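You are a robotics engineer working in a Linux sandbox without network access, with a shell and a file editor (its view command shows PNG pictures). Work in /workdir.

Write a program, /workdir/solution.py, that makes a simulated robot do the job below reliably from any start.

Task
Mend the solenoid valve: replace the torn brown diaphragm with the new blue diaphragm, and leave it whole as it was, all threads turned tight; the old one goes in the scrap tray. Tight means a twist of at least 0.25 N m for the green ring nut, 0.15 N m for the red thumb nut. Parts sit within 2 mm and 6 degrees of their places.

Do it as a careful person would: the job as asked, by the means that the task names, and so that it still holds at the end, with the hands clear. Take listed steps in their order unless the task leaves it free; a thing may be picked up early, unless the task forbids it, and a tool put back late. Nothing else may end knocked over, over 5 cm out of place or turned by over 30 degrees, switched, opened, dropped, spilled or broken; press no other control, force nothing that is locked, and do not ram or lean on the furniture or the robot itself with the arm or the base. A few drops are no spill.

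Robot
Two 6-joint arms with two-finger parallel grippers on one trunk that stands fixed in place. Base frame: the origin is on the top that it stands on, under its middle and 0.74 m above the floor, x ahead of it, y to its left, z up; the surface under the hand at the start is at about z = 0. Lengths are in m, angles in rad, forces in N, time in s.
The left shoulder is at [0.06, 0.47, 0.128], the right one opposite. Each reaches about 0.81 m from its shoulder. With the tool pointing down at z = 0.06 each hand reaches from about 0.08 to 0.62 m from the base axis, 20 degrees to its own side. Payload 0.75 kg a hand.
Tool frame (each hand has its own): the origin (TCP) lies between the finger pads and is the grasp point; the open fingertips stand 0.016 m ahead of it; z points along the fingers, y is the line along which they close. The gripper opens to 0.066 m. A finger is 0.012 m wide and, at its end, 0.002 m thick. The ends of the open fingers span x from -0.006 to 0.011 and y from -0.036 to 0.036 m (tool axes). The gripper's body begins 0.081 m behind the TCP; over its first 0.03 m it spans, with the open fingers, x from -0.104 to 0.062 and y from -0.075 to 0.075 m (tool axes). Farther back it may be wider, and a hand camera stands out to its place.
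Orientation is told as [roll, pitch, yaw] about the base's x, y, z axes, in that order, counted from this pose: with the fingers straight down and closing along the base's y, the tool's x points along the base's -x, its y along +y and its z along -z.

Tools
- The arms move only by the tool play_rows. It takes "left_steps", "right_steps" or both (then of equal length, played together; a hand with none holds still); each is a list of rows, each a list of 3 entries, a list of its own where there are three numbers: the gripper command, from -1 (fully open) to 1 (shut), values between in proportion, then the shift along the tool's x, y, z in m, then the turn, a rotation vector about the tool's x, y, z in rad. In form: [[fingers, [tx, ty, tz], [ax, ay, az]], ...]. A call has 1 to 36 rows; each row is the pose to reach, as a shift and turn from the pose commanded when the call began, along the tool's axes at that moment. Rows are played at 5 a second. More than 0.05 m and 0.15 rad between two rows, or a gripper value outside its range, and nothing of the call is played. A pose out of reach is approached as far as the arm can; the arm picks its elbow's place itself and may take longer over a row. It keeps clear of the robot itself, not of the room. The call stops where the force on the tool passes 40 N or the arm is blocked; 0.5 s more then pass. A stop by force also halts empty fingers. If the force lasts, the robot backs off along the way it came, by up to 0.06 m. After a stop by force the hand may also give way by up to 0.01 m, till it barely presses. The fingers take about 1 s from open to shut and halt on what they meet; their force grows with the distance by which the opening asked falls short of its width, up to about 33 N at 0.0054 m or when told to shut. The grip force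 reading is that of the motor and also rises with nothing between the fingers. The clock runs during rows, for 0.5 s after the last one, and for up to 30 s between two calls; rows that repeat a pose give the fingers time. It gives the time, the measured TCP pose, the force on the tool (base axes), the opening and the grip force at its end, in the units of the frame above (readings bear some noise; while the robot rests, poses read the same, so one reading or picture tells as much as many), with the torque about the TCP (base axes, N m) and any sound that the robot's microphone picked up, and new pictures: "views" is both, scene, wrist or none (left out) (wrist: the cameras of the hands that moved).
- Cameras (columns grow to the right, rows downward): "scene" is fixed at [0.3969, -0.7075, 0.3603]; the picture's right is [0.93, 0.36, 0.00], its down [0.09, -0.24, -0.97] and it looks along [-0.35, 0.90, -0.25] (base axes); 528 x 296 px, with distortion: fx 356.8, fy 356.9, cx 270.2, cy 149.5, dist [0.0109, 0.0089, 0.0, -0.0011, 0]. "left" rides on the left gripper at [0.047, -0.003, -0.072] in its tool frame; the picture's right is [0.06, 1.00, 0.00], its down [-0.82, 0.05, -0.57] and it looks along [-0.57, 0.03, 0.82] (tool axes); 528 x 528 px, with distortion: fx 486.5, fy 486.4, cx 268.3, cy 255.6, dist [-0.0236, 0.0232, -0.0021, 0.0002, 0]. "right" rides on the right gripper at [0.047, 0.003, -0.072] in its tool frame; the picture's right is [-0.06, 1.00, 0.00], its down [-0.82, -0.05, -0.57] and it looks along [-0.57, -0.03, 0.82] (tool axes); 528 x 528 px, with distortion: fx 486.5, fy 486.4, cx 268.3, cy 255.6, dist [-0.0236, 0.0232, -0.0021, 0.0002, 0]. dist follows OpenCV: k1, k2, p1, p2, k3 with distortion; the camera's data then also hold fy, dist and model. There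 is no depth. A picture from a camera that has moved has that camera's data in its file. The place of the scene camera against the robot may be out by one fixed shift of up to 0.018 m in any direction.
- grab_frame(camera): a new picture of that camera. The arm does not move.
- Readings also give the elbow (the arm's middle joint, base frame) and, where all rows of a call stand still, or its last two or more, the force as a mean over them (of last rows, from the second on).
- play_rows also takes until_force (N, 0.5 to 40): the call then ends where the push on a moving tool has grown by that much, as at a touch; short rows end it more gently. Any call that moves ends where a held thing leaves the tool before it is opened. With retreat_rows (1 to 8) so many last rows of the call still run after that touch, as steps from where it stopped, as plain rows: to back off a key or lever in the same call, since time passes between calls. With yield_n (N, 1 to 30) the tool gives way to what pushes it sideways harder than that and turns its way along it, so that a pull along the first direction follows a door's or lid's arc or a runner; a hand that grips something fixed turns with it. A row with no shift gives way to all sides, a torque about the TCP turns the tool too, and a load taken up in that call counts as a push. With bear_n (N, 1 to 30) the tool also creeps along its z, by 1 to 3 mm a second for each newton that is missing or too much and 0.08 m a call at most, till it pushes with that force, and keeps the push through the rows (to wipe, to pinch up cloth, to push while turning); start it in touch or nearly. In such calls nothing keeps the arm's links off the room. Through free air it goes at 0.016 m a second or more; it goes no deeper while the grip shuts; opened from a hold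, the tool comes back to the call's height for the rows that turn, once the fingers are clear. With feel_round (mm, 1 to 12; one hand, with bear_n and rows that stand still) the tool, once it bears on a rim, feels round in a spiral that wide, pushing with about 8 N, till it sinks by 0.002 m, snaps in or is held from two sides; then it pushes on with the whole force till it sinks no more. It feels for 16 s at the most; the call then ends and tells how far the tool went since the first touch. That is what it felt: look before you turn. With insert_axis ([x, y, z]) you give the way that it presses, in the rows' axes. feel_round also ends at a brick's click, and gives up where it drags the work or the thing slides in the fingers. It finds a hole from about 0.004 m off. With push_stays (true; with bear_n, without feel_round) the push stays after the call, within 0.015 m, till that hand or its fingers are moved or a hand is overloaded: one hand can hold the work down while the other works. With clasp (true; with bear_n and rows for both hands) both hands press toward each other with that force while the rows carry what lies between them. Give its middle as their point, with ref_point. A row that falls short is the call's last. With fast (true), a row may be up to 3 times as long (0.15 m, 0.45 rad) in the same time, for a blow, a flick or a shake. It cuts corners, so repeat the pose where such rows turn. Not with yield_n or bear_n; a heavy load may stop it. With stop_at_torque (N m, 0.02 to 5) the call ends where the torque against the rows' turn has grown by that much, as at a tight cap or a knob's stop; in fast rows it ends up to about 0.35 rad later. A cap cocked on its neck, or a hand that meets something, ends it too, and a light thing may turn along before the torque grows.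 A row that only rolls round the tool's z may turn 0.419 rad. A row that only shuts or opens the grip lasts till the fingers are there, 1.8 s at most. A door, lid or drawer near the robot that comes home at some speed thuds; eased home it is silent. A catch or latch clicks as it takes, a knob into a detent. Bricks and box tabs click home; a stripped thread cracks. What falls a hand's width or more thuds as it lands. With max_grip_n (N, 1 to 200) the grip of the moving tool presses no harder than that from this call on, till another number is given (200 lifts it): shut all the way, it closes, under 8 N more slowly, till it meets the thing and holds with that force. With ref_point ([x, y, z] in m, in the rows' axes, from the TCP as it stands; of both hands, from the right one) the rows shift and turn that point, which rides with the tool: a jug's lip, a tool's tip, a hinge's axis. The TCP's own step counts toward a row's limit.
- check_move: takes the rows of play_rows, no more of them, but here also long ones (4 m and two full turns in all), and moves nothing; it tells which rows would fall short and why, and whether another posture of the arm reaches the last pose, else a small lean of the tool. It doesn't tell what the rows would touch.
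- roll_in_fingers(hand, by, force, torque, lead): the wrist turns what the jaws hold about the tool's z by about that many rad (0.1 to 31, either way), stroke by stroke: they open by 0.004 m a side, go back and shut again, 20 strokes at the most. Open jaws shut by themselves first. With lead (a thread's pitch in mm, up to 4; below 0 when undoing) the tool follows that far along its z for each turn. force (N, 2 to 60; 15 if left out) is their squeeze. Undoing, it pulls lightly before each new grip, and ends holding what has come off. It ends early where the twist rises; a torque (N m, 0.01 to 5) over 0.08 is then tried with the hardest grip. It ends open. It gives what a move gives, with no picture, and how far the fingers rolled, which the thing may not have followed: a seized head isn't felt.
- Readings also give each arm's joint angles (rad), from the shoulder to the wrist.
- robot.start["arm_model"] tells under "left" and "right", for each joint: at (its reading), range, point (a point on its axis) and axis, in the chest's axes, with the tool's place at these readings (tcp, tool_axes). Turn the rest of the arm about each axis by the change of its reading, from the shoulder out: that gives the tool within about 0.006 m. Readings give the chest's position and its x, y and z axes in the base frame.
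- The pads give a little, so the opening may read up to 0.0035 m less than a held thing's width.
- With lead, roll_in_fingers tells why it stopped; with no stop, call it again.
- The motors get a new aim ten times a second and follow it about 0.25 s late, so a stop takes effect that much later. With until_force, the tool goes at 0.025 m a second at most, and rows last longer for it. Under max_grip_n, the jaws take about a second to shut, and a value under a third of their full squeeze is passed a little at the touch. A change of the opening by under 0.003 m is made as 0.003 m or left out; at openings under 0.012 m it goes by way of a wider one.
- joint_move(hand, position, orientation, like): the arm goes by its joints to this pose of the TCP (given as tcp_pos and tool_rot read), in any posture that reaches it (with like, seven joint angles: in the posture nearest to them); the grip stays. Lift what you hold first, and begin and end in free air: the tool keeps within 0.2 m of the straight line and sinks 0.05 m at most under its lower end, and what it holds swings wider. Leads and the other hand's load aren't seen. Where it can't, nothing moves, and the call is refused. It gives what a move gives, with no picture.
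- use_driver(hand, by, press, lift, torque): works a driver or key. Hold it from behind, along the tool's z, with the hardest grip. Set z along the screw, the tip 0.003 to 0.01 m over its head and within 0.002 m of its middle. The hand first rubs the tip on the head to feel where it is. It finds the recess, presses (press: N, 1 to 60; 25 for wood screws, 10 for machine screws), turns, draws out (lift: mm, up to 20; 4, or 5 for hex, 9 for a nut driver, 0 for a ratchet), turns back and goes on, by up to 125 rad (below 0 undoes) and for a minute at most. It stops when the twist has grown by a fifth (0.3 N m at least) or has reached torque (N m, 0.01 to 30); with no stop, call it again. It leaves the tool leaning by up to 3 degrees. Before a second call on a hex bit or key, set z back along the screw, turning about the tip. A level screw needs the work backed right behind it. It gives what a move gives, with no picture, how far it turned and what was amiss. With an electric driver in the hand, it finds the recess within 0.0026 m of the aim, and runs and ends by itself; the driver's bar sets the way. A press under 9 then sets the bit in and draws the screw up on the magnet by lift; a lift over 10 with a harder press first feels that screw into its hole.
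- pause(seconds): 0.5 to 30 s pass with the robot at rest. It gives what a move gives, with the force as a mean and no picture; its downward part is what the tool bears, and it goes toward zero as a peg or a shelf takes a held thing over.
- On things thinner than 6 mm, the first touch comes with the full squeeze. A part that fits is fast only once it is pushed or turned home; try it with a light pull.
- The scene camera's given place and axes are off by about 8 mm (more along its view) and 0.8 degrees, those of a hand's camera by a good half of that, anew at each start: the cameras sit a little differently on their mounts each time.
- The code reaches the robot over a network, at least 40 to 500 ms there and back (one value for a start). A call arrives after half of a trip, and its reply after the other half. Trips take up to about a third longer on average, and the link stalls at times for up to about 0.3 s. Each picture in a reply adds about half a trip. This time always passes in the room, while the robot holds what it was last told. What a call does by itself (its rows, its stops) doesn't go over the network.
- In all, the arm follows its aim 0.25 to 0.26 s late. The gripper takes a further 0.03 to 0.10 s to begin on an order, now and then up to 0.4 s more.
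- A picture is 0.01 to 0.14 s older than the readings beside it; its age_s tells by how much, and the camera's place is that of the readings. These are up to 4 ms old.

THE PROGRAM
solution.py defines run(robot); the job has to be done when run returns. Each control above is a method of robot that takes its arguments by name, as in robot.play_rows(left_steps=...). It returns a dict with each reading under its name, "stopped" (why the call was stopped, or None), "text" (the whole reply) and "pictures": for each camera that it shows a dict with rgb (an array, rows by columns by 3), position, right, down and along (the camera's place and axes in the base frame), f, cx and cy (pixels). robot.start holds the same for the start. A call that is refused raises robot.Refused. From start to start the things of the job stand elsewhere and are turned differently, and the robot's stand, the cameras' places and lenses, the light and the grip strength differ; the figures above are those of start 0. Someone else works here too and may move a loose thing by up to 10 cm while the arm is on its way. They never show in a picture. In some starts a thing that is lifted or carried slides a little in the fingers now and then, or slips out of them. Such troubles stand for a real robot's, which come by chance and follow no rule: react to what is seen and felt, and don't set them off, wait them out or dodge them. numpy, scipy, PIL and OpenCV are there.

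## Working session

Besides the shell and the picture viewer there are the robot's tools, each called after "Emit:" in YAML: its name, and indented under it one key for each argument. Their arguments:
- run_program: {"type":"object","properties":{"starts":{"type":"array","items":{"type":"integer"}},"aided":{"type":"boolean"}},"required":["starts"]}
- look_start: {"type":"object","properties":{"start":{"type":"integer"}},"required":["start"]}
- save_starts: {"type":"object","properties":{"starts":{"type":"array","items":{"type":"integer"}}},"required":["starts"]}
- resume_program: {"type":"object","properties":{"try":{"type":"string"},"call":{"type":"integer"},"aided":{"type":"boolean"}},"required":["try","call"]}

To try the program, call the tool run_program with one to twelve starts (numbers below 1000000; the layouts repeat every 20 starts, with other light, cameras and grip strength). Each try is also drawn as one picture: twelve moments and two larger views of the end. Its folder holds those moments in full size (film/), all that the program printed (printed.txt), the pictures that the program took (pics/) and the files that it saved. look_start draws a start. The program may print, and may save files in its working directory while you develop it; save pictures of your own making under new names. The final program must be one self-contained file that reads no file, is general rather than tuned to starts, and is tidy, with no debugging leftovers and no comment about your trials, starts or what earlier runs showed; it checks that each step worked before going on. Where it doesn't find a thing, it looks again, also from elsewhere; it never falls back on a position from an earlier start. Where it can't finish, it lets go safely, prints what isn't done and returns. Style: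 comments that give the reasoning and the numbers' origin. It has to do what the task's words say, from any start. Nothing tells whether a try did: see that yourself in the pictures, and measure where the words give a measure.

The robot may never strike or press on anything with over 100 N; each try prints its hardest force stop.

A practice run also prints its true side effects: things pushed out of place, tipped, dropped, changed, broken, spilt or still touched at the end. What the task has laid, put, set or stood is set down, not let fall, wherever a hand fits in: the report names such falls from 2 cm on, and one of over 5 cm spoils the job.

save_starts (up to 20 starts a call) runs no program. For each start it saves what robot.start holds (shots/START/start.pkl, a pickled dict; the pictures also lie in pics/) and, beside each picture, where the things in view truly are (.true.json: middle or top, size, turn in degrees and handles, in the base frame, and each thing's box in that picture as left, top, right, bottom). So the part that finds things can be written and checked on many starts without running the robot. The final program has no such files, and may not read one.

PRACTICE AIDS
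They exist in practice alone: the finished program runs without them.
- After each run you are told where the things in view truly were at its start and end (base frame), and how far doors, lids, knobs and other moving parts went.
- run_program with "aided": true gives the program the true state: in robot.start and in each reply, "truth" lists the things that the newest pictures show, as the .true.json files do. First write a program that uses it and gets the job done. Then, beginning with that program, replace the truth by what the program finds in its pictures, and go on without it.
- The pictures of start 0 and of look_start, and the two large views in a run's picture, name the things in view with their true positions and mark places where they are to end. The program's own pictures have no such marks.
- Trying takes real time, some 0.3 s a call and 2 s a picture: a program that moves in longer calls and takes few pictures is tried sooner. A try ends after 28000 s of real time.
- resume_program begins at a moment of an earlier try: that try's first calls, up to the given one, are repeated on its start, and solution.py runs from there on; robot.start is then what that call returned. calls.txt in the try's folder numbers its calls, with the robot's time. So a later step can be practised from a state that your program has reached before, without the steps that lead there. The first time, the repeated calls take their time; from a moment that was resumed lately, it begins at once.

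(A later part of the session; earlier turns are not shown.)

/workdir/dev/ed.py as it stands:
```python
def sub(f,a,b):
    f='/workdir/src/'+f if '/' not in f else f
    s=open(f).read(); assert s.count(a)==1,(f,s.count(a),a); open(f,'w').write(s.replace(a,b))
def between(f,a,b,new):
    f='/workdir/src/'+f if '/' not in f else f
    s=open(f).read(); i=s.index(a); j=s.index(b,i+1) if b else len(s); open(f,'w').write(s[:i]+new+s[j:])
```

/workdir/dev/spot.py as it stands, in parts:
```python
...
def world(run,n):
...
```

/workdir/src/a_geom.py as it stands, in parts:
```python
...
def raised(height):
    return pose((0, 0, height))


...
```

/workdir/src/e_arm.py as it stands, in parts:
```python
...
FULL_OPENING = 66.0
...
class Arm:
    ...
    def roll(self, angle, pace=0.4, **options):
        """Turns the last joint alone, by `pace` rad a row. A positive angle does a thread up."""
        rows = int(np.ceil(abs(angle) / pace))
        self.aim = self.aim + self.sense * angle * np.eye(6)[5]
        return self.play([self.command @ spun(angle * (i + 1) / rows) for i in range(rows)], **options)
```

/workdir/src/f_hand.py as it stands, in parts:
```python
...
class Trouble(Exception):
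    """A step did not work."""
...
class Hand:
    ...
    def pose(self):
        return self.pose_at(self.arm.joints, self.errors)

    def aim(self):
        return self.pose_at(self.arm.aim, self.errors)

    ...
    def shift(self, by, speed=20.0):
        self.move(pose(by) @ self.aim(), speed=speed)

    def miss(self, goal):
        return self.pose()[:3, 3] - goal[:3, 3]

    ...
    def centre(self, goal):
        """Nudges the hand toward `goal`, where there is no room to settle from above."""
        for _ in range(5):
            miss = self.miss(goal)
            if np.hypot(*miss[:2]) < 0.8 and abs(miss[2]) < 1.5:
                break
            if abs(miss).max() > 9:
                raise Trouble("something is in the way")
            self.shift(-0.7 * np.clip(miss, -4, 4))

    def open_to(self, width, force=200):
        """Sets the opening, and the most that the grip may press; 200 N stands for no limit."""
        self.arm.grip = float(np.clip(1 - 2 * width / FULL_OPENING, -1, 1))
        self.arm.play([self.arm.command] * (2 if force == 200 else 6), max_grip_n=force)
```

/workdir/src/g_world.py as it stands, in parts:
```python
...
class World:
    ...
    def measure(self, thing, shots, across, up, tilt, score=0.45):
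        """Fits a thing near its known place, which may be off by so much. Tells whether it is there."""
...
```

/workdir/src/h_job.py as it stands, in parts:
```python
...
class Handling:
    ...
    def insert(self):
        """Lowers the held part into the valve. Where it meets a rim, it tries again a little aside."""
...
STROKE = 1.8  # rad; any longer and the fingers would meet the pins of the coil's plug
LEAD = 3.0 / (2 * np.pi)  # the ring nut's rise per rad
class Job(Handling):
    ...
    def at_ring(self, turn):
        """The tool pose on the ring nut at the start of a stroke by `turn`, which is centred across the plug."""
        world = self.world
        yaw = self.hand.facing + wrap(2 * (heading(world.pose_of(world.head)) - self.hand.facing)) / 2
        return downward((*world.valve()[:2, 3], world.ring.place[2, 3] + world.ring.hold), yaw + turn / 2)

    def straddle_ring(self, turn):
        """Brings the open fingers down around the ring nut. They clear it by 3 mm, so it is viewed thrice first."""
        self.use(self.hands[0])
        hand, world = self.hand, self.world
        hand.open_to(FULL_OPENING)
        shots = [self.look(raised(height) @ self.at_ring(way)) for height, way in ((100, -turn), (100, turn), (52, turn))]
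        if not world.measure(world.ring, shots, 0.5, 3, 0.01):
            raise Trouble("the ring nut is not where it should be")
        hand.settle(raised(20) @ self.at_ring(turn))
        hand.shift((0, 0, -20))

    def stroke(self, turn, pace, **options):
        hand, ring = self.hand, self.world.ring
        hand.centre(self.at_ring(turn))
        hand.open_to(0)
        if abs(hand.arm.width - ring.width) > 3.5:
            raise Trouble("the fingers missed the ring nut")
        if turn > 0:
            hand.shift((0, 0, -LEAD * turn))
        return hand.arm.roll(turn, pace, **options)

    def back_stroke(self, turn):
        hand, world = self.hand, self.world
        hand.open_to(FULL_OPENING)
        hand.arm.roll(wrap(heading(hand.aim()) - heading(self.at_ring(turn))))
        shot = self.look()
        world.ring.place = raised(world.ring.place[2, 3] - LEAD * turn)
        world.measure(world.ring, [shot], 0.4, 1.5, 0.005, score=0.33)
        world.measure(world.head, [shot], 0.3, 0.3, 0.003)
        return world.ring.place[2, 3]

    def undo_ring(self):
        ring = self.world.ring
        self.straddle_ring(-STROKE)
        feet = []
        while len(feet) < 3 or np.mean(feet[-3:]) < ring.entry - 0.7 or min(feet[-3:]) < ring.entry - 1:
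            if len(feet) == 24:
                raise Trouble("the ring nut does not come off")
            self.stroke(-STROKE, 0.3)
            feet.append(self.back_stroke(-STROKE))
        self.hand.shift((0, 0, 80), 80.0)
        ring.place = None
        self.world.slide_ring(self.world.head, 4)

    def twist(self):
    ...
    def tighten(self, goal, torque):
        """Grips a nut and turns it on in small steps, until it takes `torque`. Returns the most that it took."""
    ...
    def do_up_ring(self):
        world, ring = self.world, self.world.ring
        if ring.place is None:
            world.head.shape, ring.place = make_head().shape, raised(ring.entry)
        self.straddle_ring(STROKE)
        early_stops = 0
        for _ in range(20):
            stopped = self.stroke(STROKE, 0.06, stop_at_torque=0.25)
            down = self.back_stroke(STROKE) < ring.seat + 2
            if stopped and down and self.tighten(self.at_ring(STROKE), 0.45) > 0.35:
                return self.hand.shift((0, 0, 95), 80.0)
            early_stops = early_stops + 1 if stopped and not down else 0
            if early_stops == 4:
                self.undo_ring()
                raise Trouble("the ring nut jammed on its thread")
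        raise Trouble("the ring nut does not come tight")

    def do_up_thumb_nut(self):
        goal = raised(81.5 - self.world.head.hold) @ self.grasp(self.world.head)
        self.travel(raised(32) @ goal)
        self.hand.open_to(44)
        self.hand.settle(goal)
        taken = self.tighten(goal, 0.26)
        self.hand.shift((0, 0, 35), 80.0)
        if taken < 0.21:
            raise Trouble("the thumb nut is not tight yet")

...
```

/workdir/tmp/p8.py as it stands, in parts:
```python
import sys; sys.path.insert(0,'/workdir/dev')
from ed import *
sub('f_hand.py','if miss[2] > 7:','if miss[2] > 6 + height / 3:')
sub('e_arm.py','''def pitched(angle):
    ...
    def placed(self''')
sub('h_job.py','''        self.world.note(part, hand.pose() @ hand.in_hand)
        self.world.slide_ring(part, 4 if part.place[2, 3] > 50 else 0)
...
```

```bash
cd /workdir && cat src/d_models.py; N=90 ./tv 062_start167 | cut -c1-150
```

```text
# ----------------------------------------------------------------------------
# The things of the job. Their sizes are measured by triangulation in hand
# camera pictures. The valve's frame stands on the table under the valve's
# axis, with x along the pipe to the side of the coil's plug.
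# ----------------------------------------------------------------------------

def make_bench():
    """The board with the pipe and the valve's body: all that never moves."""
    shape = Shape(2.0)
    # The board's foot blends into its own shadow, so only its upper edges are used.
    shape.box("rim", (-139.6, 139.6), (-49.6, 49.6), (0, 11.9), edges=False)
    shape.box("wood", (-139.6, 139.6), (-49.6, 49.6), (11.9, 12))
    shape.box("paper", (-50, 50), (-47.9, -31.9), (12.1, 12.2))
    for side in (-1, 1):
        pipe = pose((0, 0, 32.1), (0, side * np.pi / 2, 0))
        union = [[(side * x, 16.9 * np.cos(a), 32.1 + 16.9 * np.sin(a)) for a in np.arange(6) * np.pi / 3]
                 for x in (44, 55.9)]
        clamp = (side * 82.1, side * 97.8)
        shape.lathe("black", [(12.9, 20), (12.9, 44)], pipe)
        shape.block("black", *union)
        shape.lathe("white", [(10.7, 55.9), (10.7, 112), (13.45, 112), (13.45, 133.7), (0, 133.7)], pipe)
        shape.box("steel", clamp, (-31.7, 31.7), (12, 13.6))
        shape.box("steel", clamp, (-12.5, 12.5), (12, 32), edges=False)
        shape.lathe("steel", [(0, 82.1), (12, 82.1), (12, 97.8), (0, 97.8)], pipe, edges=False)
    shape.lathe("black", [(20, 12), (24.3, 17)], edges=False)
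    return shape.lathe("black", [(24.3, 17), (24.3, 52.8), (26.2, 52.8), (26.2, 64), (23, 64), (23, 58), (0, 58)])


def make_fingers(width):
    """Both fingers in the tool's frame: wedges that meet only at their tips."""
    shape = Shape(0.7)
    for side in (-1, 1):
        tip, root, knuckle = ([(x, side * (width / 2 + y), z) for x, y, z in corners] for corners in (
            [(-1.85, -0.15, 14.65), (8, 0, 15), (8, 1.55, 15), (-1.85, 1.55, 14.65)],
            [(-29.55, 7.6, -61), (18.15, 5.2, -37), (18.15, 24.8, -37), (-29.55, 30, -61)],
            [(-30, 8, -75), (26, 7, -48), (26, 30, -48), (-30, 30, -75)]))
        shape.block("finger", tip, root, edges=False).block("finger", root, knuckle, edges=False)
        shape.line(tip[0], root[0]).line(tip[2], root[2]).line(tip[0], tip[1]).line(tip[1], tip[2])
    return shape


class Thing:
    """Something to look for. Its frame stands on its axis, at its foot.

    It is told by the `colour` that lies about the height `heart`. `place` is its pose in the valve's frame,
    or None while it is in a hand or not found.
    """

    def __init__(self, name, shape, colour, heart):
        self.name, self.shape, self.colour, self.heart = name, shape, STUFF[colour], heart
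        self.radius, self.height = np.hypot(*shape.points.T[:2]).max(), shape.points[:, 2].max()
        self.place, self.fallen = None, []


class Part(Thing):
    """A part of the valve. Its foot sits at the height `seat`, and first meets what guides it there at `entry`.

    It is gripped with the TCP `hold` above its foot, and the opening then reads `width`. After a fall it
    may lie at one of the (tilt, roll) in `fallen`; from the tilt `rights` it drops back on its foot.
    """

    def __init__(self, *looks, seat, entry, width, hold, fallen=(), rights=0):
        super().__init__(*looks)
        self.seat, self.entry, self.width, self.hold, self.rights = seat, entry, width, hold, rights * DEG
        self.fallen = [pitched(tilt * DEG) @ spun(roll * DEG) for tilt, roll in fallen]


def make_ring():
    shape = Shape().lathe("green", [(26, 0), (29.6, 0), (29.6, 16), (28.1, 17.5), (20.1, 17.5), (20.1, 14)])
    return Part("green ring nut", shape, "green", 12, seat=56, entry=65, width=59.5, hold=19)


def make_head():
    """Bonnet, coil and thumb nut, which stay screwed together."""
    shape = Shape().lathe("grey", [(22, 0), (22, 3), (26, 3), (26, 9), (20, 9), (20, 31.5), (16.7, 36), (0, 36)])
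    shape.lathe("black", [(16.43, 36), (16.43, 62.5), (5, 62.5)]).box("black", (12, 28.6), (-8.7, 8.7), (40.7, 58.5))
    shape.lathe("yellow", [(16.6, 40.7), (16.6, 56.9)], spun(np.pi), arc=1.75)
    shape.lathe("red", [(12.27, 62.5), (12.27, 71.5), (11.7, 74.7), (0, 75.5)])
    return Part("valve head", shape, "red", 70, seat=61, entry=69, width=30.5, hold=59,
                fallen=[(138, 0), *((110, roll) for roll in range(60, 301, 60))], rights=8)


def make_spring():
    shape = Shape(0.6).lathe("wire", [(8.8, 19.1), (8.6, 0.4), (7, 1.5), (7.1, 19.1)])
    shape.lathe("matte", [(7.1, 19.15), (8.8, 19.15)], edges=False)
    return Part("spring", shape, "wire", 9.5, seat=74.2, entry=84, width=16.3, hold=20, rights=3)


def make_plate():
    shape = Shape(0.6).lathe("white", [(6.65, 0), (17, 0), (17, 2.2), (10.7, 2.2), (10.7, 12.4), (6.65, 12.4)])
    shape.lathe("matte", [(6.65, 12.4), (6.65, 0)], edges=False)
    return Part("white backing plate", shape, "white", 1.5, seat=61, entry=84, width=19.2, hold=22,
                fallen=[(122, 0), (180, 0)], rights=62)


def make_diaphragm(name, colour):
    shape = Shape(0.7).lathe(colour, [(0, 0), (22.1, 0), (22.1, 2.7), (6, 2.7), (6, 23.3), (4.5, 25.6), (0, 25.6)])
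    return Part(name, shape, colour, 1.5, seat=58, entry=64, width=9, hold=23,
                fallen=[(128, 0)], rights=42)


def make_tray():
    shape = Shape(2.0).box("red", (-60, 60), (-55, 55), (0, 4))
    for side in (-1, 1):
        shape.box("red", (side * 57, side * 60), (-55, 55), (4, 35)).box("red", (-60, 60), (side * 52, side * 55), (4, 35))
    return Thing("scrap tray", shape, "red", 18)


PRINT {'head': [(1, 0.3, 6.726607616503411)], np.str_('torn'): [(1, 0.7, -11.511796873724744)]}
25 == undo_ring t 40.9 right
32  measure green ring nut True #9 0.71/242 199.9 -50.3 57.0 yaw -90 lean 1.5 TRUE 200 -50 foot 56 yaw -90 tilt 0
42  measure green ring nut True #11 0.55/130 200.0 -50.2 57.9 yaw -90 lean 0.3 TRUE 200 -50 foot 57 yaw 13 tilt 0
42  measure valve head True #12 0.63/149 199.7 -50.3 60.9 yaw -90 lean 0.0 TRUE 200 -50 foot 61 yaw -90 tilt 0
52  measure green ring nut True #14 0.57/89 199.9 -50.1 58.5 yaw -90 lean 0.1 TRUE 200 -50 foot 58 yaw 116 tilt 0
52  measure valve head True #15 0.70/183 199.6 -50.4 61.0 yaw -90 lean 0.1 TRUE 200 -50 foot 61 yaw -90 tilt 0
60  measure green ring nut True #17 0.53/88 199.9 -50.1 58.5 yaw -90 lean 0.0 TRUE 200 -50 foot 59 yaw -141 tilt 0
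60  measure valve head True #18 0.67/156 199.5 -50.6 61.0 yaw -90 lean 0.3 TRUE 200 -50 foot 61 yaw -90 tilt 0
70  measure green ring nut True #20 0.54/96 199.8 -50.0 59.2 yaw -90 lean 0.0 TRUE 200 -50 foot 59 yaw -38 tilt 0
70  measure valve head True #21 0.68/178 199.5 -50.6 61.0 yaw -90 lean 0.3 TRUE 200 -50 foot 61 yaw -90 tilt 0
77  measure green ring nut True #23 0.59/90 199.9 -50.2 60.2 yaw -90 lean 0.2 TRUE 200 -50 foot 60 yaw 65 tilt 0
77  measure valve head True #24 0.64/173 199.4 -50.6 61.1 yaw -90 lean 0.3 TRUE 200 -50 foot 61 yaw -90 tilt 0
84  measure green ring nut True #26 0.59/90 200.0 -49.9 60.8 yaw -90 lean 0.0 TRUE 200 -50 foot 61 yaw 168 tilt 0
84  measure valve head True #27 0.68/174 199.4 -50.6 61.0 yaw -90 lean 0.4 TRUE 200 -50 foot 61 yaw -90 tilt 0
89  measure green ring nut True #29 0.60/101 199.7 -50.1 62.2 yaw -90 lean 0.1 TRUE 200 -50 foot 62 yaw -90 tilt 0
89  measure valve head True #30 0.69/176 199.3 -50.6 61.0 yaw -90 lean 0.4 TRUE 200 -50 foot 61 yaw -90 tilt 0
94  measure green ring nut True #32 0.60/96 199.8 -50.1 62.3 yaw -90 lean 0.2 TRUE 200 -50 foot 63 yaw 13 tilt 0
94  measure valve head True #33 0.71/179 199.3 -50.5 61.0 yaw -90 lean 0.5 TRUE 200 -50 foot 61 yaw -90 tilt 0
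100  measure green ring nut True #35 0.60/93 199.9 -50.2 63.5 yaw -90 lean 0.2 TRUE 200 -50 foot 64 yaw 115 tilt 0
100  measure valve head True #36 0.70/182 199.3 -50.6 61.0 yaw -90 lean 0.4 TRUE 200 -50 foot 61 yaw -90 tilt 0
107  measure green ring nut True #38 0.60/90 199.7 -50.2 64.2 yaw -90 lean 0.1 TRUE 200 -50 foot 65 yaw -142 tilt 0
107  measure valve head True #39 0.70/191 199.3 -50.6 61.1 yaw -90 lean 0.4 TRUE 200 -50 foot 61 yaw -90 tilt 0
114  measure green ring nut True #41 0.54/90 199.8 -49.9 64.7 yaw -90 lean 0.2 TRUE 200 -50 foot 65 yaw -38 tilt 0
114  measure valve head True #42 0.72/187 199.3 -50.6 61.1 yaw -90 lean 0.4 TRUE 200 -50 foot 61 yaw -90 tilt 0
123  measure green ring nut True #44 0.45/86 200.2 -49.7 59.8 yaw -90 lean 0.1 TRUE 200 -49 foot 56 yaw 67 tilt 0
123  measure valve head True #45 0.70/210 199.3 -50.2 61.0 yaw -89 lean 0.4 TRUE 200 -50 foot 61 yaw -88 tilt 0
PRINT Trouble: something is in the way
126 == undo_ring t 220.0 right
133  measure green ring nut True #49 0.72/177 200.6 -49.5 57.2 yaw -90 lean 0.2 TRUE 200 -49 foot 56 yaw 67 tilt 0
151  measure green ring nut True #51 0.56/84 199.8 -49.4 56.6 yaw -90 lean 0.0 TRUE 200 -49 foot 56 yaw 170 tilt 0
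151  measure valve head True #52 0.66/179 199.4 -50.3 61.0 yaw -89 lean 0.4 TRUE 200 -50 foot 61 yaw -88 tilt 0
158  measure green ring nut True #54 0.57/89 200.0 -49.3 56.3 yaw -90 lean 0.2 TRUE 200 -49 foot 56 yaw -88 tilt 0
158  measure valve head True #55 0.68/177 199.5 -50.3 61.1 yaw -88 lean 0.4 TRUE 200 -50 foot 61 yaw -88 tilt 0
165  measure green ring nut True #57 0.54/101 199.7 -49.6 56.9 yaw -90 lean 0.2 TRUE 200 -49 foot 56 yaw 14 tilt 0
165  measure valve head True #58 0.63/169 199.4 -50.3 61.0 yaw -89 lean 0.5 TRUE 200 -50 foot 61 yaw -88 tilt 0
170  measure green ring nut True #60 0.59/88 200.1 -49.4 56.8 yaw -90 lean 0.1 TRUE 200 -49 foot 56 yaw 117 tilt 0
170  measure valve head True #61 0.69/166 199.3 -50.3 61.0 yaw -89 lean 0.5 TRUE 200 -50 foot 61 yaw -88 tilt 0
177  measure green ring nut True #63 0.59/85 200.2 -49.6 56.1 yaw -90 lean 0.2 TRUE 201 -49 foot 56 yaw -140 tilt 0
177  measure valve head True #64 0.71/170 199.4 -50.5 61.0 yaw -89 lean 0.5 TRUE 200 -50 foot 61 yaw -88 tilt 0
187  measure green ring nut True #66 0.59/91 199.9 -49.6 56.6 yaw -90 lean 0.2 TRUE 200 -49 foot 56 yaw -37 tilt 0
187  measure valve head True #67 0.65/165 199.5 -50.5 61.0 yaw -88 lean 0.5 TRUE 200 -50 foot 61 yaw -88 tilt 0
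197  measure green ring nut True #69 0.64/84 200.3 -49.7 56.6 yaw -90 lean 0.1 TRUE 200 -49 foot 56 yaw 66 tilt 0
197  measure valve head True #70 0.74/182 199.5 -50.4 60.9 yaw -89 lean 0.5 TRUE 200 -50 foot 61 yaw -88 tilt 0
204  measure green ring nut True #72 0.60/92 199.8 -49.6 56.0 yaw -90 lean 0.0 TRUE 200 -49 foot 56 yaw 169 tilt 0
204  measure valve head True #73 0.65/154 199.4 -50.4 61.1 yaw -89 lean 0.5 TRUE 200 -50 foot 61 yaw -88 tilt 0
212  measure green ring nut True #75 0.52/101 200.3 -50.7 55.9 yaw -90 lean 0.1 TRUE 201 -51 foot 56 yaw -88 tilt 0
212  measure valve head True #76 0.70/148 199.5 -50.6 61.0 yaw -89 lean 0.6 TRUE 200 -50 foot 61 yaw -88 tilt 0
219  measure green ring nut True #78 0.54/87 200.1 -49.6 56.1 yaw -90 lean 0.2 TRUE 200 -49 foot 56 yaw 15 tilt 0
219  measure valve head True #79 0.51/148 199.0 -50.5 61.0 yaw -87 lean 0.6 TRUE 199 -50 foot 61 yaw -80 tilt 0
226  measure green ring nut True #81 0.60/85 200.2 -49.6 56.4 yaw -90 lean 0.1 TRUE 200 -49 foot 56 yaw 118 tilt 0
226  measure valve head True #82 0.55/167 199.1 -50.6 61.0 yaw -86 lean 0.6 TRUE 200 -50 foot 61 yaw -80 tilt 0
231  measure green ring nut True #84 0.59/86 199.8 -49.5 56.8 yaw -90 lean 0.2 TRUE 200 -49 foot 56 yaw -139 tilt 0
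231  measure valve head True #85 0.52/167 199.1 -50.3 61.2 yaw -85 lean 0.6 TRUE 200 -49 foot 61 yaw -80 tilt 0
236  measure green ring nut True #87 0.58/86 199.9 -49.5 56.9 yaw -90 lean 0.2 TRUE 200 -49 foot 56 yaw -37 tilt 0
236  measure valve head True #88 0.54/173 199.2 -50.3 61.1 yaw -86 lean 0.6 TRUE 200 -49 foot 61 yaw -80 tilt 0
246  measure green ring nut True #90 0.40/122 199.5 -50.9 56.4 yaw -90 lean 0.2 TRUE 200 -51 foot 56 yaw 64 tilt 0
246  measure valve head True #91 0.47/150 199.3 -50.7 60.9 yaw -87 lean 0.5 TRUE 200 -50 foot 61 yaw -79 tilt 0
253  measure green ring nut True #93 0.63/89 200.2 -50.6 56.6 yaw -90 lean 0.0 TRUE 201 -50 foot 56 yaw 168 tilt 0
253  measure valve head True #94 0.58/154 199.3 -50.9 60.9 yaw -85 lean 0.6 TRUE 200 -50 foot 61 yaw -78 tilt 0
259  measure green ring nut True #96 0.58/90 200.4 -49.4 56.7 yaw -90 lean 0.1 TRUE 201 -49 foot 56 yaw -90 tilt 0
259  measure valve head True #97 0.55/178 199.7 -50.7 61.1 yaw -86 lean 0.6 TRUE 200 -50 foot 61 yaw -78 tilt 0
268  measure green ring nut True #99 0.57/100 199.8 -49.5 56.4 yaw -90 lean 0.2 TRUE 200 -49 foot 56 yaw 13 tilt 0
268  measure valve head True #100 0.50/171 199.7 -50.4 61.0 yaw -87 lean 0.6 TRUE 200 -49 foot 61 yaw -78 tilt 0
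275  measure green ring nut True #102 0.63/91 200.5 -49.8 56.5 yaw -90 lean 0.0 TRUE 201 -49 foot 56 yaw 116 tilt 0
275  measure valve head True #103 0.55/170 199.6 -50.4 61.1 yaw -86 lean 0.6 TRUE 200 -49 foot 61 yaw -78 tilt 0
282  measure green ring nut True #105 0.59/86 200.2 -49.9 56.7 yaw -90 lean 0.2 TRUE 201 -49 foot 56 yaw -141 tilt 0
282  measure valve head True #106 0.55/168 199.7 -50.5 61.0 yaw -85 lean 0.6 TRUE 200 -49 foot 61 yaw -78 tilt 0
289  measure green ring nut True #108 0.51/118 199.1 -49.6 56.0 yaw -90 lean 0.2 TRUE 199 -49 foot 56 yaw -39 tilt 0
289  measure valve head True #109 0.53/165 199.6 -50.3 61.0 yaw -83 lean 0.6 TRUE 200 -49 foot 61 yaw -78 tilt 0
298  measure green ring nut True #111 0.55/131 199.7 -50.4 57.3 yaw -90 lean 0.1 TRUE 200 -50 foot 56 yaw 64 tilt 0
298  measure valve head True #112 0.49/141 199.4 -50.3 61.1 yaw -81 lean 0.6 TRUE 200 -49 foot 61 yaw -77 tilt 0
304  measure green ring nut True #114 0.62/81 200.1 -49.8 57.0 yaw -90 lean 0.1 TRUE 200 -49 foot 56 yaw 167 tilt 0
304  measure valve head True #115 0.54/185 199.7 -50.5 61.0 yaw -80 lean 0.5 TRUE 200 -50 foot 61 yaw -77 tilt 0
312  measure green ring nut True #117 0.60/86 200.2 -49.3 56.7 yaw -90 lean 0.1 TRUE 201 -49 foot 56 yaw -90 tilt 0
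312  measure valve head True #118 0.67/173 199.7 -50.4 60.9 yaw -77 lean 0.6 TRUE 200 -50 foot 61 yaw -77 tilt 0
319  measure green ring nut True #120 0.44/84 199.8 -49.4 56.0 yaw -90 lean 0.1 TRUE 200 -49 foot 56 yaw 12 tilt 0
319  measure valve head True #121 0.65/169 199.8 -50.5 60.6 yaw -77 lean 0.6 TRUE 200 -50 foot 61 yaw -77 tilt 0
PRINT Trouble: the ring nut does not come off
322 == undo_ring t 513.9 right
329  measure green ring nut True #125 0.81/197 199.9 -49.5 56.4 yaw -90 lean 0.3 TRUE 200 -49 foot 56 yaw 12 tilt 0
343  measure green ring nut True #127 0.48/108 200.6 -50.7 56.3 yaw -90 lean 0.1 TRUE 201 -51 foot 56 yaw 114 tilt 0
343  measure valve head True #128 0.71/164 199.8 -51.0 60.7 yaw -77 lean 0.6 TRUE 200 -50 foot 61 yaw -77 tilt 0
353  measure green ring nut True #130 0.56/96 199.6 -49.5 56.6 yaw -90 lean 0.1 TRUE 200 -49 foot 56 yaw -143 tilt 0
353  measure valve head True #131 0.69/164 199.5 -50.9 60.8 yaw -77 lean 0.6 TRUE 200 -50 foot 61 yaw -76 tilt 0
360  measure green ring nut True #133 0.58/84 200.2 -49.7 56.3 yaw -90 lean 0.2 TRUE 201 -50 foot 56 yaw -40 tilt 0
360  measure valve head True #134 0.71/165 199.7 -50.8 60.7 yaw -76 lean 0.6 TRUE 200 -50 foot 61 yaw -76 tilt 0
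366  measure green ring nut True #136 0.50/113 198.8 -50.1 56.3 yaw -90 lean 0.2 TRUE 199 -50 foot 56 yaw 63 tilt 0
366  measure valve head True #137 0.69/152 199.5 -50.9 60.7 yaw -76 lean 0.7 TRUE 200 -50 foot 61 yaw -76 tilt 0
375  measure green ring nut True #139 0.51/106 198.9 -49.7 56.6 yaw -90 lean 0.2 TRUE 199 -50 foot 56 yaw 165 tilt 0
```

```bash
cd /workdir && cp -r src tmp/src_v6 && cat > tmp/p1.py <<'E'
import sys; sys.path.insert(0,'/workdir/dev')
from ed import *
sub('f_hand.py','''            if abs(miss).max() > 9:
                raise Trouble("something is in the way")
            self.shift(-0.7''','''            if min(abs(miss).max(), abs(self.miss(self.aim())).max()) > 9:
                raise Trouble("something is in the way")
            self.shift(-0.7''')
sub('h_job.py','world.measure(world.ring, shots, 0.5, 3, 0.01)','world.measure(world.ring, shots, 0.5, 5, 0.01)')
between('h_job.py','    def stroke(self','    def back_stroke','''    def grip_ring(self, turn):
        self.hand.centre(self.at_ring(turn))
        self.hand.open_to(0)
        if abs(self.hand.arm.width - self.world.ring.width) > 3.5:
            raise Trouble("the fingers missed the ring nut")

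    def stroke(self, turn, pace, **options):
        self.grip_ring(turn)
        if turn > 0:
            self.hand.shift((0, 0, -LEAD * turn))
        return self.hand.arm.roll(turn, pace, **options)

    def ring_is_loose(self, turn):
        """Tries the ring nut with a pull. If it follows, it is off its thread, and is set gently on the thread's start."""
        hand, ring = self.hand, self.world.ring
        self.grip_ring(turn)
        before, depth = hand.pose(), ring.entry - ring.place[2, 3]
        pull = max(depth + 5, 11)
        hand.shift((0, 0, pull))
        loose = hand.miss(before)[2] > 0.6 * pull
        hand.shift((0, 0, (depth - 1 if loose else 0) - pull), 10.0)
        hand.open_to(FULL_OPENING)
        if loose:
            ring.place = raised(ring.entry)
        return loose

''')
sub('h_job.py','''            feet.append(self.back_stroke(-STROKE))
''','''            feet.append(self.back_stroke(-STROKE))
            # On its thread, four strokes would raise it by 3.4 mm.
            if len(feet) > 4 and feet[-1] < feet[-5] + 1.5 and self.ring_is_loose(-STROKE):
                break
''')
between('h_job.py','        early_stops = 0\n','    def do_up_thumb_nut','''        jammed = idle = 0
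        for _ in range(20):
            stopped = self.stroke(STROKE, 0.06, stop_at_torque=0.25)
            down = self.back_stroke(STROKE) < ring.seat + 2
            if stopped and down and self.tighten(self.at_ring(STROKE), 0.45) > 0.35:
                return self.hand.shift((0, 0, 95), 80.0)
            jammed, idle = jammed + 1 if stopped and not down else 0, idle + 1 if down else 0
            if jammed == 4:
                self.undo_ring()
                raise Trouble("the ring nut jammed on its thread")
            if idle == 5 and self.ring_is_loose(STROKE):
                raise Trouble("the ring nut had not caught its thread")
        raise Trouble("the ring nut does not come tight")

''')
E
python3 tmp/p1.py && ./mk 062_start167 126 1 3
```

```text
try=runs/062_start167 call=126
```

Emit:
resume_program:
  try: "runs/062_start167"
  call: 126
  aided: true

```text
start 167: the program ran to its end; ended at 351 s after 82 calls; force stops 0; side effects: none; picture: runs/063_start167/film.png
truly, at the start (base frame, m): new blue diaphragm middle [0.246, 0.247, 0.013], turned -46.0 degrees; grey valve bonnet middle [0.2, -0.05, 0.097], turned -90.0 degrees; solenoid coil middle [0.2, -0.059, 0.11], turned -90.0 degrees; green ring nut middle [0.2, -0.05, 0.065], turned -90.0 degrees; red thumb nut middle [0.2, -0.05, 0.13], turned -90.0 degrees; scrap tray top [0.274, -0.266, 0.004], turned -128.0 degrees; leaflet middle [0.475, 0.085, 0.133], turned -107.0 degrees; scrap tray middle [0.274, -0.266, 0.018], turned -128.0 degrees
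truly, at the end (base frame, m): new blue diaphragm middle [0.246, 0.247, 0.013], turned -46.0 degrees; white backing plate middle [0.2, -0.05, 0.067], turned -91.0 degrees; grey valve bonnet middle [0.086, -0.136, 0.036], turned -90.0 degrees; solenoid coil middle [0.086, -0.145, 0.049], turned -90.0 degrees; green ring nut middle [0.086, -0.137, 0.009], turned -142.0 degrees; red thumb nut middle [0.086, -0.136, 0.069], turned -90.0 degrees; scrap tray top [0.274, -0.266, 0.004], turned -128.0 degrees; scrap tray middle [0.274, -0.266, 0.018], turned -128.0 degrees; leaflet middle [0.475, 0.085, 0.133], turned -107.0 degrees; valve box middle [0.615, 0.45, 0.065], turned -96.0 degrees
```

```bash
cd /workdir && N=40 ./tv 063 | cut -c1-150; ./mk 062_start167 126 10 13
```

```text
0 == undo_ring t 0 right
7  measure green ring nut True #4 0.83/180 200.6 -49.4 57.0 yaw -90 lean 0.5 TRUE 200 -49 foot 56 yaw 67 tilt 0
23  measure green ring nut True #6 0.56/93 199.7 -49.6 56.5 yaw -90 lean 0.1 TRUE 200 -49 foot 56 yaw 170 tilt 0
23  measure valve head True #7 0.64/155 199.3 -50.4 61.0 yaw -88 lean 0.5 TRUE 200 -50 foot 61 yaw -88 tilt 0
30  measure green ring nut True #9 0.56/94 199.6 -49.2 56.7 yaw -90 lean 0.1 TRUE 200 -49 foot 56 yaw -88 tilt 0
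30  measure valve head True #10 0.66/183 199.3 -50.2 61.0 yaw -88 lean 0.5 TRUE 200 -50 foot 61 yaw -88 tilt 0
36  measure green ring nut True #12 0.50/119 199.7 -51.0 57.1 yaw -90 lean 0.2 TRUE 200 -51 foot 56 yaw 15 tilt 0
36  measure valve head True #13 0.61/148 199.3 -50.6 60.8 yaw -88 lean 0.5 TRUE 200 -50 foot 61 yaw -88 tilt 0
42  measure green ring nut True #15 0.62/92 200.0 -49.4 56.7 yaw -90 lean 0.2 TRUE 200 -49 foot 56 yaw 117 tilt 0
42  measure valve head True #16 0.67/176 199.5 -50.4 61.0 yaw -88 lean 0.5 TRUE 200 -50 foot 61 yaw -87 tilt 0
49  measure green ring nut True #18 0.62/88 200.2 -49.6 56.2 yaw -90 lean 0.1 TRUE 201 -49 foot 56 yaw -140 tilt 0
49  measure valve head True #19 0.72/162 199.5 -50.4 61.0 yaw -88 lean 0.6 TRUE 200 -50 foot 61 yaw -87 tilt 0
56 == park valve head t 309.8 right
59  measure valve head True #21 0.85/271 199.9 -50.2 60.8 yaw -88 lean 0.2 TRUE 200 -50 foot 61 yaw -87 tilt 0
71 == set_down [  85. -140.    0.] t 333.9 right
77  press True [-0.9  0.5 -0. ] [1.7, 5.0, 18.1] TRUE 86 -136 foot 0 yaw -90 tilt 0
82  measure valve head True #25 0.83/266 86.8 -136.3 -0.3 yaw -90 lean 0.4 TRUE 86 -136 foot 0 yaw -90 tilt 0
END 82 350.6
try=runs/062_start167 call=126
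```

Emit:
resume_program:
  try: "runs/062_start167"
  call: 126
  aided: true

```text
start 167: the program ran to its end; ended at 648 s after 217 calls; force stops 0; side effects: none; picture: runs/064_start167/film.png
truly, at the start (base frame, m): new blue diaphragm middle [0.246, 0.247, 0.013], turned -46.0 degrees; grey valve bonnet middle [0.2, -0.05, 0.097], turned -90.0 degrees; solenoid coil middle [0.2, -0.059, 0.11], turned -90.0 degrees; green ring nut middle [0.2, -0.05, 0.065], turned -90.0 degrees; red thumb nut middle [0.2, -0.05, 0.13], turned -90.0 degrees; scrap tray top [0.274, -0.266, 0.004], turned -128.0 degrees; leaflet middle [0.475, 0.085, 0.133], turned -107.0 degrees; scrap tray middle [0.274, -0.266, 0.018], turned -128.0 degrees
truly, at the end (base frame, m): new blue diaphragm middle [0.246, 0.247, 0.013], turned -46.0 degrees; grey valve bonnet middle [0.201, -0.049, 0.097], turned -103.0 degrees; solenoid coil middle [0.199, -0.058, 0.11], turned -103.0 degrees; green ring nut middle [0.2, -0.05, 0.065], turned -93.0 degrees; red thumb nut middle [0.201, -0.049, 0.13], turned -103.0 degrees; scrap tray top [0.274, -0.266, 0.004], turned -128.0 degrees; scrap tray middle [0.274, -0.266, 0.018], turned -128.0 degrees; leaflet middle [0.475, 0.085, 0.133], turned -107.0 degrees; valve box middle [0.615, 0.45, 0.065], turned -96.0 degrees
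```

```bash
cd /workdir && N=70 ./tv 064 | grep -v "measure valve" | cut -c1-150
```

```text
0 == do_up_ring t 0 right
7  measure green ring nut True #4 0.74/247 200.9 -49.9 56.9 yaw -90 lean 0.1 TRUE 200 -49 foot 56 yaw 67 tilt 0
23  measure green ring nut True #6 0.65/128 200.6 -49.6 55.7 yaw -90 lean 0.3 TRUE 200 -49 foot 56 yaw -35 tilt 0
31  measure green ring nut True #9 0.58/130 200.7 -49.4 55.8 yaw -90 lean 0.4 TRUE 201 -49 foot 56 yaw -138 tilt 0
37  measure green ring nut True #12 0.62/133 199.6 -50.4 56.0 yaw -90 lean 0.2 TRUE 199 -50 foot 56 yaw 120 tilt 0
47  measure green ring nut True #15 0.60/126 200.7 -49.6 55.9 yaw -90 lean 0.4 TRUE 200 -49 foot 56 yaw 17 tilt 0
56  measure green ring nut True #18 0.60/138 201.0 -50.4 55.7 yaw -90 lean 0.4 TRUE 201 -50 foot 56 yaw -85 tilt 0
PRINT Trouble: the ring nut had not caught its thread
64 == do_up_ring t 359.8 right
71  measure green ring nut True #23 0.77/263 200.4 -50.1 65.5 yaw -90 lean 0.7 TRUE 200 -50 foot 65 yaw -84 tilt 0
87  measure green ring nut True #25 0.61/136 200.2 -50.4 64.2 yaw -90 lean 0.3 TRUE 200 -50 foot 64 yaw 173 tilt 0
98  measure green ring nut True #28 0.56/133 200.3 -50.2 63.2 yaw -90 lean 0.3 TRUE 200 -50 foot 63 yaw 70 tilt 0
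105  measure green ring nut True #31 0.65/136 200.1 -50.2 62.1 yaw -90 lean 0.4 TRUE 200 -50 foot 62 yaw -33 tilt 0
112  measure green ring nut True #34 0.54/134 200.3 -50.3 61.5 yaw -90 lean 0.3 TRUE 200 -50 foot 62 yaw -135 tilt 0
119  measure green ring nut True #37 0.61/137 200.3 -50.3 60.7 yaw -90 lean 0.3 TRUE 200 -50 foot 61 yaw 122 tilt 0
125  measure green ring nut True #40 0.62/135 200.3 -50.2 59.7 yaw -90 lean 0.3 TRUE 200 -50 foot 60 yaw 19 tilt 0
135  measure green ring nut True #43 0.57/134 200.3 -50.2 58.8 yaw -90 lean 0.3 TRUE 200 -50 foot 59 yaw -83 tilt 0
141  measure green ring nut True #46 0.66/131 200.4 -50.2 58.3 yaw -90 lean 0.3 TRUE 200 -50 foot 58 yaw 174 tilt 0
150  measure green ring nut True #49 0.63/135 200.3 -50.1 57.1 yaw -90 lean 0.3 TRUE 200 -50 foot 57 yaw 72 tilt 0
156  measure green ring nut True #52 0.60/134 200.2 -50.1 56.2 yaw -90 lean 0.4 TRUE 200 -50 foot 56 yaw -32 tilt 0
STOPPED 160 stopped in row 19 (right hand): the torque grew by the amount asked; the commanded pose is now the measured one
164  measure green ring nut True #55 0.59/130 200.3 -50.2 55.8 yaw -90 lean 0.3 TRUE 200 -50 foot 56 yaw -90 tilt 0
PRINT tight [0.01 0.   0.01 0.  ] [0.   0.08 0.28 0.35 0.36 0.38 0.47 0.47]
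178 == do_up_thumb_nut t 595.3 right
PRINT tight [0.09 0.02 0.06 0.03] [0.   0.03 0.06 0.1  0.11 0.09 0.18 0.13 0.22 0.22 0.18 0.24 0.23 0.29 0.18 0.24 0.32 0.29]
END 217 647.1
```

```bash
cd /workdir && N=170 ./tv 064 | grep "measure valve" | cut -c1-150; cat src/c_fit.py
```

```text
23  measure valve head False #7 0.22/152 199.9 -50.1 61.0 yaw -88 lean 0.4 TRUE 200 -50 foot 61 yaw -89 tilt 0
31  measure valve head False #10 0.15/148 199.7 -49.7 61.0 yaw -90 lean 0.3 TRUE 200 -50 foot 61 yaw -91 tilt 0
37  measure valve head False #13 0.21/139 199.9 -50.6 61.0 yaw -93 lean 0.4 TRUE 200 -50 foot 61 yaw -94 tilt 0
47  measure valve head False #16 0.21/151 199.9 -49.7 60.8 yaw -90 lean 0.3 TRUE 200 -50 foot 61 yaw -99 tilt 0
56  measure valve head False #19 0.30/121 199.9 -50.4 61.2 yaw -89 lean 0.5 TRUE 200 -50 foot 61 yaw -103 tilt 0
87  measure valve head False #26 0.12/169 199.8 -50.3 61.1 yaw -89 lean 0.5 TRUE 201 -49 foot 61 yaw -102 tilt 0
98  measure valve head False #29 0.11/174 199.1 -50.0 61.3 yaw -86 lean 0.4 TRUE 201 -49 foot 61 yaw -102 tilt 0
105  measure valve head False #32 0.19/170 200.3 -50.5 61.1 yaw -90 lean 0.5 TRUE 201 -49 foot 61 yaw -102 tilt 0
112  measure valve head False #35 0.09/168 199.6 -50.1 61.2 yaw -88 lean 0.5 TRUE 201 -49 foot 61 yaw -102 tilt 0
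119  measure valve head False #38 0.12/159 199.9 -50.2 61.1 yaw -87 lean 0.6 TRUE 201 -49 foot 61 yaw -102 tilt 0
125  measure valve head False #41 0.06/158 199.7 -50.1 60.9 yaw -90 lean 0.5 TRUE 201 -49 foot 61 yaw -102 tilt 0
135  measure valve head False #44 0.07/157 199.6 -50.0 61.2 yaw -89 lean 0.5 TRUE 201 -49 foot 61 yaw -102 tilt 0
141  measure valve head False #47 0.07/150 199.6 -50.0 61.0 yaw -89 lean 0.6 TRUE 201 -49 foot 61 yaw -102 tilt 0
150  measure valve head False #50 0.07/153 199.5 -50.7 60.8 yaw -89 lean 0.4 TRUE 201 -49 foot 61 yaw -102 tilt 0
156  measure valve head False #53 0.05/151 199.3 -50.2 61.2 yaw -88 lean 0.5 TRUE 201 -49 foot 61 yaw -102 tilt 0
164  measure valve head False #56 0.08/157 199.6 -50.0 61.0 yaw -86 lean 0.5 TRUE 201 -49 foot 61 yaw -102 tilt 0
217  measure valve head True #59 0.76/426 200.8 -49.1 60.6 yaw -92 lean 0.3 TRUE 201 -49 foot 61 yaw -103 tilt 0
# ----------------------------------------------------------------------------
# Fitting shapes to the edges in a picture
# ----------------------------------------------------------------------------

def tone(rgb):
    """Log brightness and two log colour ratios. Colour counts more: shadows don't change it."""
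    r, g, b = np.moveaxis(np.log(rgb + 10.0), -1, 0)
    return np.stack([(r + g + b) / 3, 1.6 * (r - g), 1.6 * ((r + g) / 2 - b)], -1)


class Picture:
    """A camera picture with the lens distortion taken out, and its colours scaled by `gains`."""

    def __init__(self, data, gains=1.0):
        self.focal = np.array([data["f"], data.get("fy", data["f"])])
        self.centre = np.array([data["cx"], data["cy"]])
        lens = np.array([[self.focal[0], 0, self.centre[0]], [0, self.focal[1], self.centre[1]], [0, 0, 1]])
        rgb = np.ascontiguousarray(np.asarray(data["rgb"]) * gains, np.float32)
        self.size = np.array(rgb.shape[1::-1])
        maps = cv2.initUndistortRectifyMap(lens, np.array(data.get("dist", np.zeros(5)), float), None, lens,
                                           rgb.shape[1::-1], cv2.CV_32FC1)
        rgb = cv2.remap(rgb, *maps, cv2.INTER_LINEAR, borderMode=cv2.BORDER_REPLICATE)
        self.rgb = cv2.GaussianBlur(rgb, (0, 0), 0.7)
        self.usable = np.pad(np.ones(self.size[::-1] - 8, bool), 4)
        self.told_pose = pose(1000 * np.array(data["position"]), np.c_[data["right"], data["down"], data["along"]])

    def project(self, points):
        return points[..., :2] / np.maximum(points[..., 2:], 1.0) * self.focal + self.centre

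    def rays(self, pixels):
        flat = (np.asarray(pixels) - self.centre) / self.focal
        return np.concatenate([flat, np.ones_like(flat[..., :1])], -1)

    def inside(self, pixels):
        x, y = np.moveaxis(np.clip(np.rint(pixels), 0, self.size - 1).astype(int), -1, 0)
        return self.usable[y, x]

    def sample(self, pixels):
        """The colours at an array (rows, columns, 2) of pixel positions."""
        return cv2.remap(self.rgb, pixels.astype(np.float32), None, cv2.INTER_LINEAR,
                         borderMode=cv2.BORDER_REPLICATE)


class Edges:
    """A shape's visible edge points, and across each of them the colour steps that may be its image."""

    def __init__(self, picture, shape, T, others, reach):
        points, tangents = shape.outline(inverse(T)[:3, 3])
        seen = apply(T, points)
        pixels = picture.project(seen)
        # One point to a cell of 3 pixels: closer ones would only repeat the same pixels.
        keep = np.flatnonzero(picture.inside(pixels) & (seen[:, 2] > 15))
        scene = [(shape, T)] + others
        keep = keep[cast(scene, picture.rays(pixels[keep]))[0] > seen[keep, 2] - 0.4]
        keep = keep[np.unique((pixels[keep] // 3) @ [1, 1000], return_index=True)[1]]
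        along = unit(picture.project(seen[keep] + 0.1 * tangents[keep] @ T[:3, :3].T) - pixels[keep])
        across = along[:, ::-1] * [1, -1]
        # An edge is of use where two stuffs meet, each at least 2.5 pixels wide.
        probes = pixels[keep] + np.array([-2.5, -0.6, 0.6, 2.5])[:, None, None] * across
        stuff = cast(scene, picture.rays(probes.reshape(-1, 2)))[1].reshape(4, -1)
        table, wire, matte, white, wood = ((stuff[1:3] == STUFF[name]).any(0)[:, None]
                                           for name in ("table", "wire", "matte", "white", "wood"))
        # Where the brightness may step either way, mostly the colour counts: beside the spring's shiny ribs,
        # between the ground and what is grey or shaded white, and where the board's shadow may lie.
        scale = np.select([wire, (matte | white) & table, (matte | white | table) & wood],
                          [(0.08, 1.6, 1.6), (0.4, 1.6, 1.6), (0.25, 1, 1)], 1)
        step = scale * (tone(PALETTE[stuff[2]]) - tone(PALETTE[stuff[1]]))
        use = (stuff[0] == stuff[1]) & (stuff[2] == stuff[3]) & (np.linalg.norm(step, axis=1) > 0.25)
        self.index, self.across, self.stuff = keep[use], across[use], stuff[1:3, use]
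        self.pixels, self.points, self.count = pixels[self.index], points[self.index], int(use.sum())
        # How far each point's image moves across its edge, for a small motion in the shape's own frame.
        x = seen[self.index]
        pull = self.across * picture.focal / x[:, 2:]
        pull = np.c_[pull, -(pull * x[:, :2]).sum(1) / x[:, 2]] @ T[:3, :3]
        self.jacobian = np.c_[pull, np.cross(self.points, pull)]
        self.offset = self.weight = np.zeros((0, 2 * reach + 1))
        if self.count:
            self.scan(picture, along[use], step[use], scale[use, None], reach)

    def scan(self, picture, along, step, scale, reach):
        span = np.arange(-reach - 3, reach + 4)
        line = self.pixels[:, None] + span[:, None] * self.across[:, None]
        rgb = sum(picture.sample(line + side * along[:, None]) for side in (-1.2, 0, 1.2)) / 3
        tones = scale * tone(rgb)
        profile = np.where(scale[..., 2:] > 1, tones, rgb)
        slope = np.linalg.norm(profile[:, 3:-1] - profile[:, 1:-3], axis=2)
        before, here, after = slope[:, :-2], slope[:, 1:-1], slope[:, 2:]
        peak = (here > before) & (here >= after) & picture.inside(line[:, 3:-3])
        self.offset = span[3:-3] + np.where(peak, (after - before) / (2 * (2 * here - before - after) + 1e-6), 0)
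        found = (tones[:, 5:-1] + tones[:, 6:] - tones[:, :-6] - tones[:, 1:-5]) / 2
        agree = (found * unit(step)[:, None]).sum(2)
        strength = np.clip(agree / (0.4 * np.linalg.norm(step, axis=1)[:, None]), 0, 1)
        self.weight = peak * strength ** 2 * (agree / (np.linalg.norm(found, axis=2) + 1e-6)) ** 2


class Fit:
    """A fitted pose; `score` is the share of its `count` edge points that lie on a matching step."""

    def __init__(self, T, information, score, count):
        self.pose, self.information, self.score, self.count = T, information, score, count

    def good(self, score=0.5, count=25):
        return self.score >= score and self.count >= count


def fit_shape(shape, guess, spread, views, reaches, start=None):
    """Moves a shape from `guess` until its edges lie on those in the pictures.

    `spread` tells how far off the guess may be, in the shape's own frame: six standard deviations, or a
    covariance. Each view is (picture, camera pose, [(other shape, pose), ...]). There is one round for
    each of `reaches`, the pixels searched to either side of an edge. The first begins at `start`, if given.
    """
    spread = np.asarray(spread, float)
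    root = np.diag(spread + 1e-7) if spread.ndim == 1 else np.linalg.cholesky(spread + 1e-12 * np.eye(6))
    random = np.random.default_rng(0)
    state = np.zeros(6) if start is None else np.linalg.solve(root, to_vector(inverse(guess) @ start))
    for reach in reaches:
        T = guess @ from_vector(root @ state)
        found = [Edges(picture, shape, inverse(camera) @ T, [(s, inverse(camera) @ P) for s, P in others], reach)
                 for picture, camera, others in views]
        jacobian, offset, weight = (np.vstack([getattr(e, name) for e in found])
                                    for name in ("jacobian", "offset", "weight"))
        if len(weight) < 8:
            return Fit(T, np.zeros((6, 6)), 0.0, len(weight))
        J, move = jacobian @ root, np.zeros(6)
        # A wide search holds many false steps, so the pose that suits the most points is first sought by trial.
        rows = np.arange(len(J))[::len(J) // 200 + 1, None]
        for width, blur in ((1.0, reach / 5), (0.4, reach / 8), (0.15, reach / 12)) if reach > 6 else ():
            merit = gaussian_filter1d(maximum_filter1d(weight, int(blur) * 2 + 1), blur, mode="constant")
            merit = np.pad(merit, ((0, 0), (1, 1)))
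            trials = move[:, None] + width * random.normal(size=(6, 1500)) * (np.arange(1500) > 0)
            places = np.clip(np.rint(J[rows[:, 0]] @ trials).astype(int) + reach + 1, 0, 2 * reach + 2)
            total = merit[rows, places].mean(0) - 0.002 * ((state[:, None] + trials) ** 2).sum(0)
            move = trials[:, total.argmax()]
        for blur in np.geomspace(max(2.0, reach / 6), 0.8, 8):
            miss = offset - (J @ move)[:, None]
            share = weight * np.exp(-0.5 * (miss / blur) ** 2)
            share /= share.sum(1, keepdims=True) + 0.15
            # Neighbouring points err alike (blur, shading), so each counts as if it were good to 1.5 pixels.
            trust = share.sum(1) / 1.5 ** 2
            move = move + np.linalg.solve(J.T @ (J * trust[:, None]) + np.eye(6),
                                          J.T @ (share * miss).sum(1) / 1.5 ** 2 - state - move)
        state = np.linalg.solve(root, to_vector(inverse(guess) @ T @ from_vector(root @ move)))
    matched = ((weight > 0.25) & (abs(offset - (J @ move)[:, None]) < 1.6)).any(1)
    return Fit(guess @ from_vector(root @ state), jacobian.T @ (jacobian * trust[:, None]),
               float(matched.mean()), len(matched))
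```

```bash
cd /workdir && for d in runs/039* runs/055* runs/060*; do grep "measure valve head" $d/trace.txt | awk -v d=$(basename $d) '{for(i=1;i<=NF;i++) if($i=="TRUE"){t=$(i+6)}; if(NR==1) t0=t; if($5=="False") f++; m=$12; s=$7} END{print d, "true turn", t-t0, "measured", m-t0, s, "fails", f+0}'; done; cat dev/fv.py | head -30; python3 dev/fv.py 064 7 59
```

```text
039_start120 true turn 0 measured 1 0.96/507 fails 0
039_start121 true turn 0 measured 1 0.92/520 fails 0
039_start122 true turn -1 measured -2 0.83/475 fails 0
039_start123 true turn 1 measured 1 0.92/420 fails 0
039_start124 true turn -1 measured 0 0.94/434 fails 0
039_start125 true turn 0 measured 0 0.96/431 fails 0
039_start126 true turn 0 measured 0 0.87/450 fails 0
039_start127 true turn 0 measured -1 0.93/390 fails 11
039_start128 true turn 0 measured 1 0.76/471 fails 0
039_start130 true turn -1 measured 0 0.94/489 fails 0
039_start137 true turn 0 measured 1 0.95/488 fails 0
039_start138 true turn 1 measured 1 0.97/486 fails 0
055_start108 true turn -1 measured 0 0.78/446 fails 0
055_start127 true turn 0 measured 0 0.94/389 fails 8
055_start141 true turn 0 measured 1 0.77/476 fails 0
055_start142 true turn -1 measured -1 0.83/452 fails 0
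055_start143 true turn 0 measured 1 0.91/465 fails 0
055_start144 true turn 0 measured 0 0.79/366 fails 0
055_start145 true turn 0 measured 1 0.83/506 fails 0
055_start146 true turn 0 measured 0 0.82/412 fails 0
055_start148 true turn 0 measured 1 0.84/474 fails 1
055_start149 true turn 0 measured 0 0.90/384 fails 0
055_start151 true turn 0 measured -1 0.89/485 fails 1
055_start168 true turn -1 measured 0 0.92/434 fails 0
060_start149 true turn -1 measured -1 0.91/376 fails 0
060_start152 true turn 0 measured -1 0.84/486 fails 0
060_start153 true turn -1 measured 1 0.95/519 fails 0
060_start154 true turn 0 measured 0 0.96/469 fails 0
060_start155 true turn -1 measured 0 0.94/434 fails 0
060_start156 true turn -1 measured 0 0.98/446 fails 0
060_start157 true turn 0 measured 1 0.96/494 fails 1
060_start158 true turn 0 measured 0 0.96/468 fails 0
060_start159 true turn -1 measured 0 0.85/460 fails 0
060_start160 true turn 0 measured 1 0.95/440 fails 0
"fv.py run id id ... : draws logged fits"
from viz import *
def loadfits(run):
    run=run if os.path.isdir(run) else glob.glob('/workdir/runs/'+run+'*')[0]
    L=readlog(run+'/log.pkl'); SH={}; F={}
    for kind,i,d in readlog(run+'/fits.pkl'):
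        if kind=='shape': SH[i]=Shape(); SH[i].__dict__.update(d)
        else: F[i]=d
    def get(i):
        d=dict(F[i]); d['shape']=SH[d['shape']]; d['n']=d['views'][0][0]; d['truth']={t['name']:t for t in L[d['n']][2].get('truth',[])}
        d['views']=[(Picture(L[n][2]['pictures'][h],g),c,[(SH[s],T) for s,T in o]) for n,h,g,c,o in d['views']]; return d
    return F,get,L
def drawfit(d,key='pose',k=0.9,v=0,crop=None,text=''):
    p,c,o=d['views'][v]
    return draw(p,[(s,inverse(c)@T) for s,T in [(d['shape'],d[key])]+o],[0],k=k,crop=crop,text='%s %s n%d %.2f'%(text,d['tag'],d['n'],d['score']))
if __name__=='__main__':
    F,get,L=loadfits(sys.argv[1]); A=sys.argv[2:]; k=0.9 if len(A)<=6 else 0.68
    show([draw(Picture(*L[int(a[1:])][2]['pictures'].values()),[],k=k,text=a) if a[0]=='n' else drawfit(get(int(a.strip('g'))),'guess' if 'g' in a else 'pose',k,text=a) for a in A],min(3,len(A)) if len(A)<=6 else 4)
```

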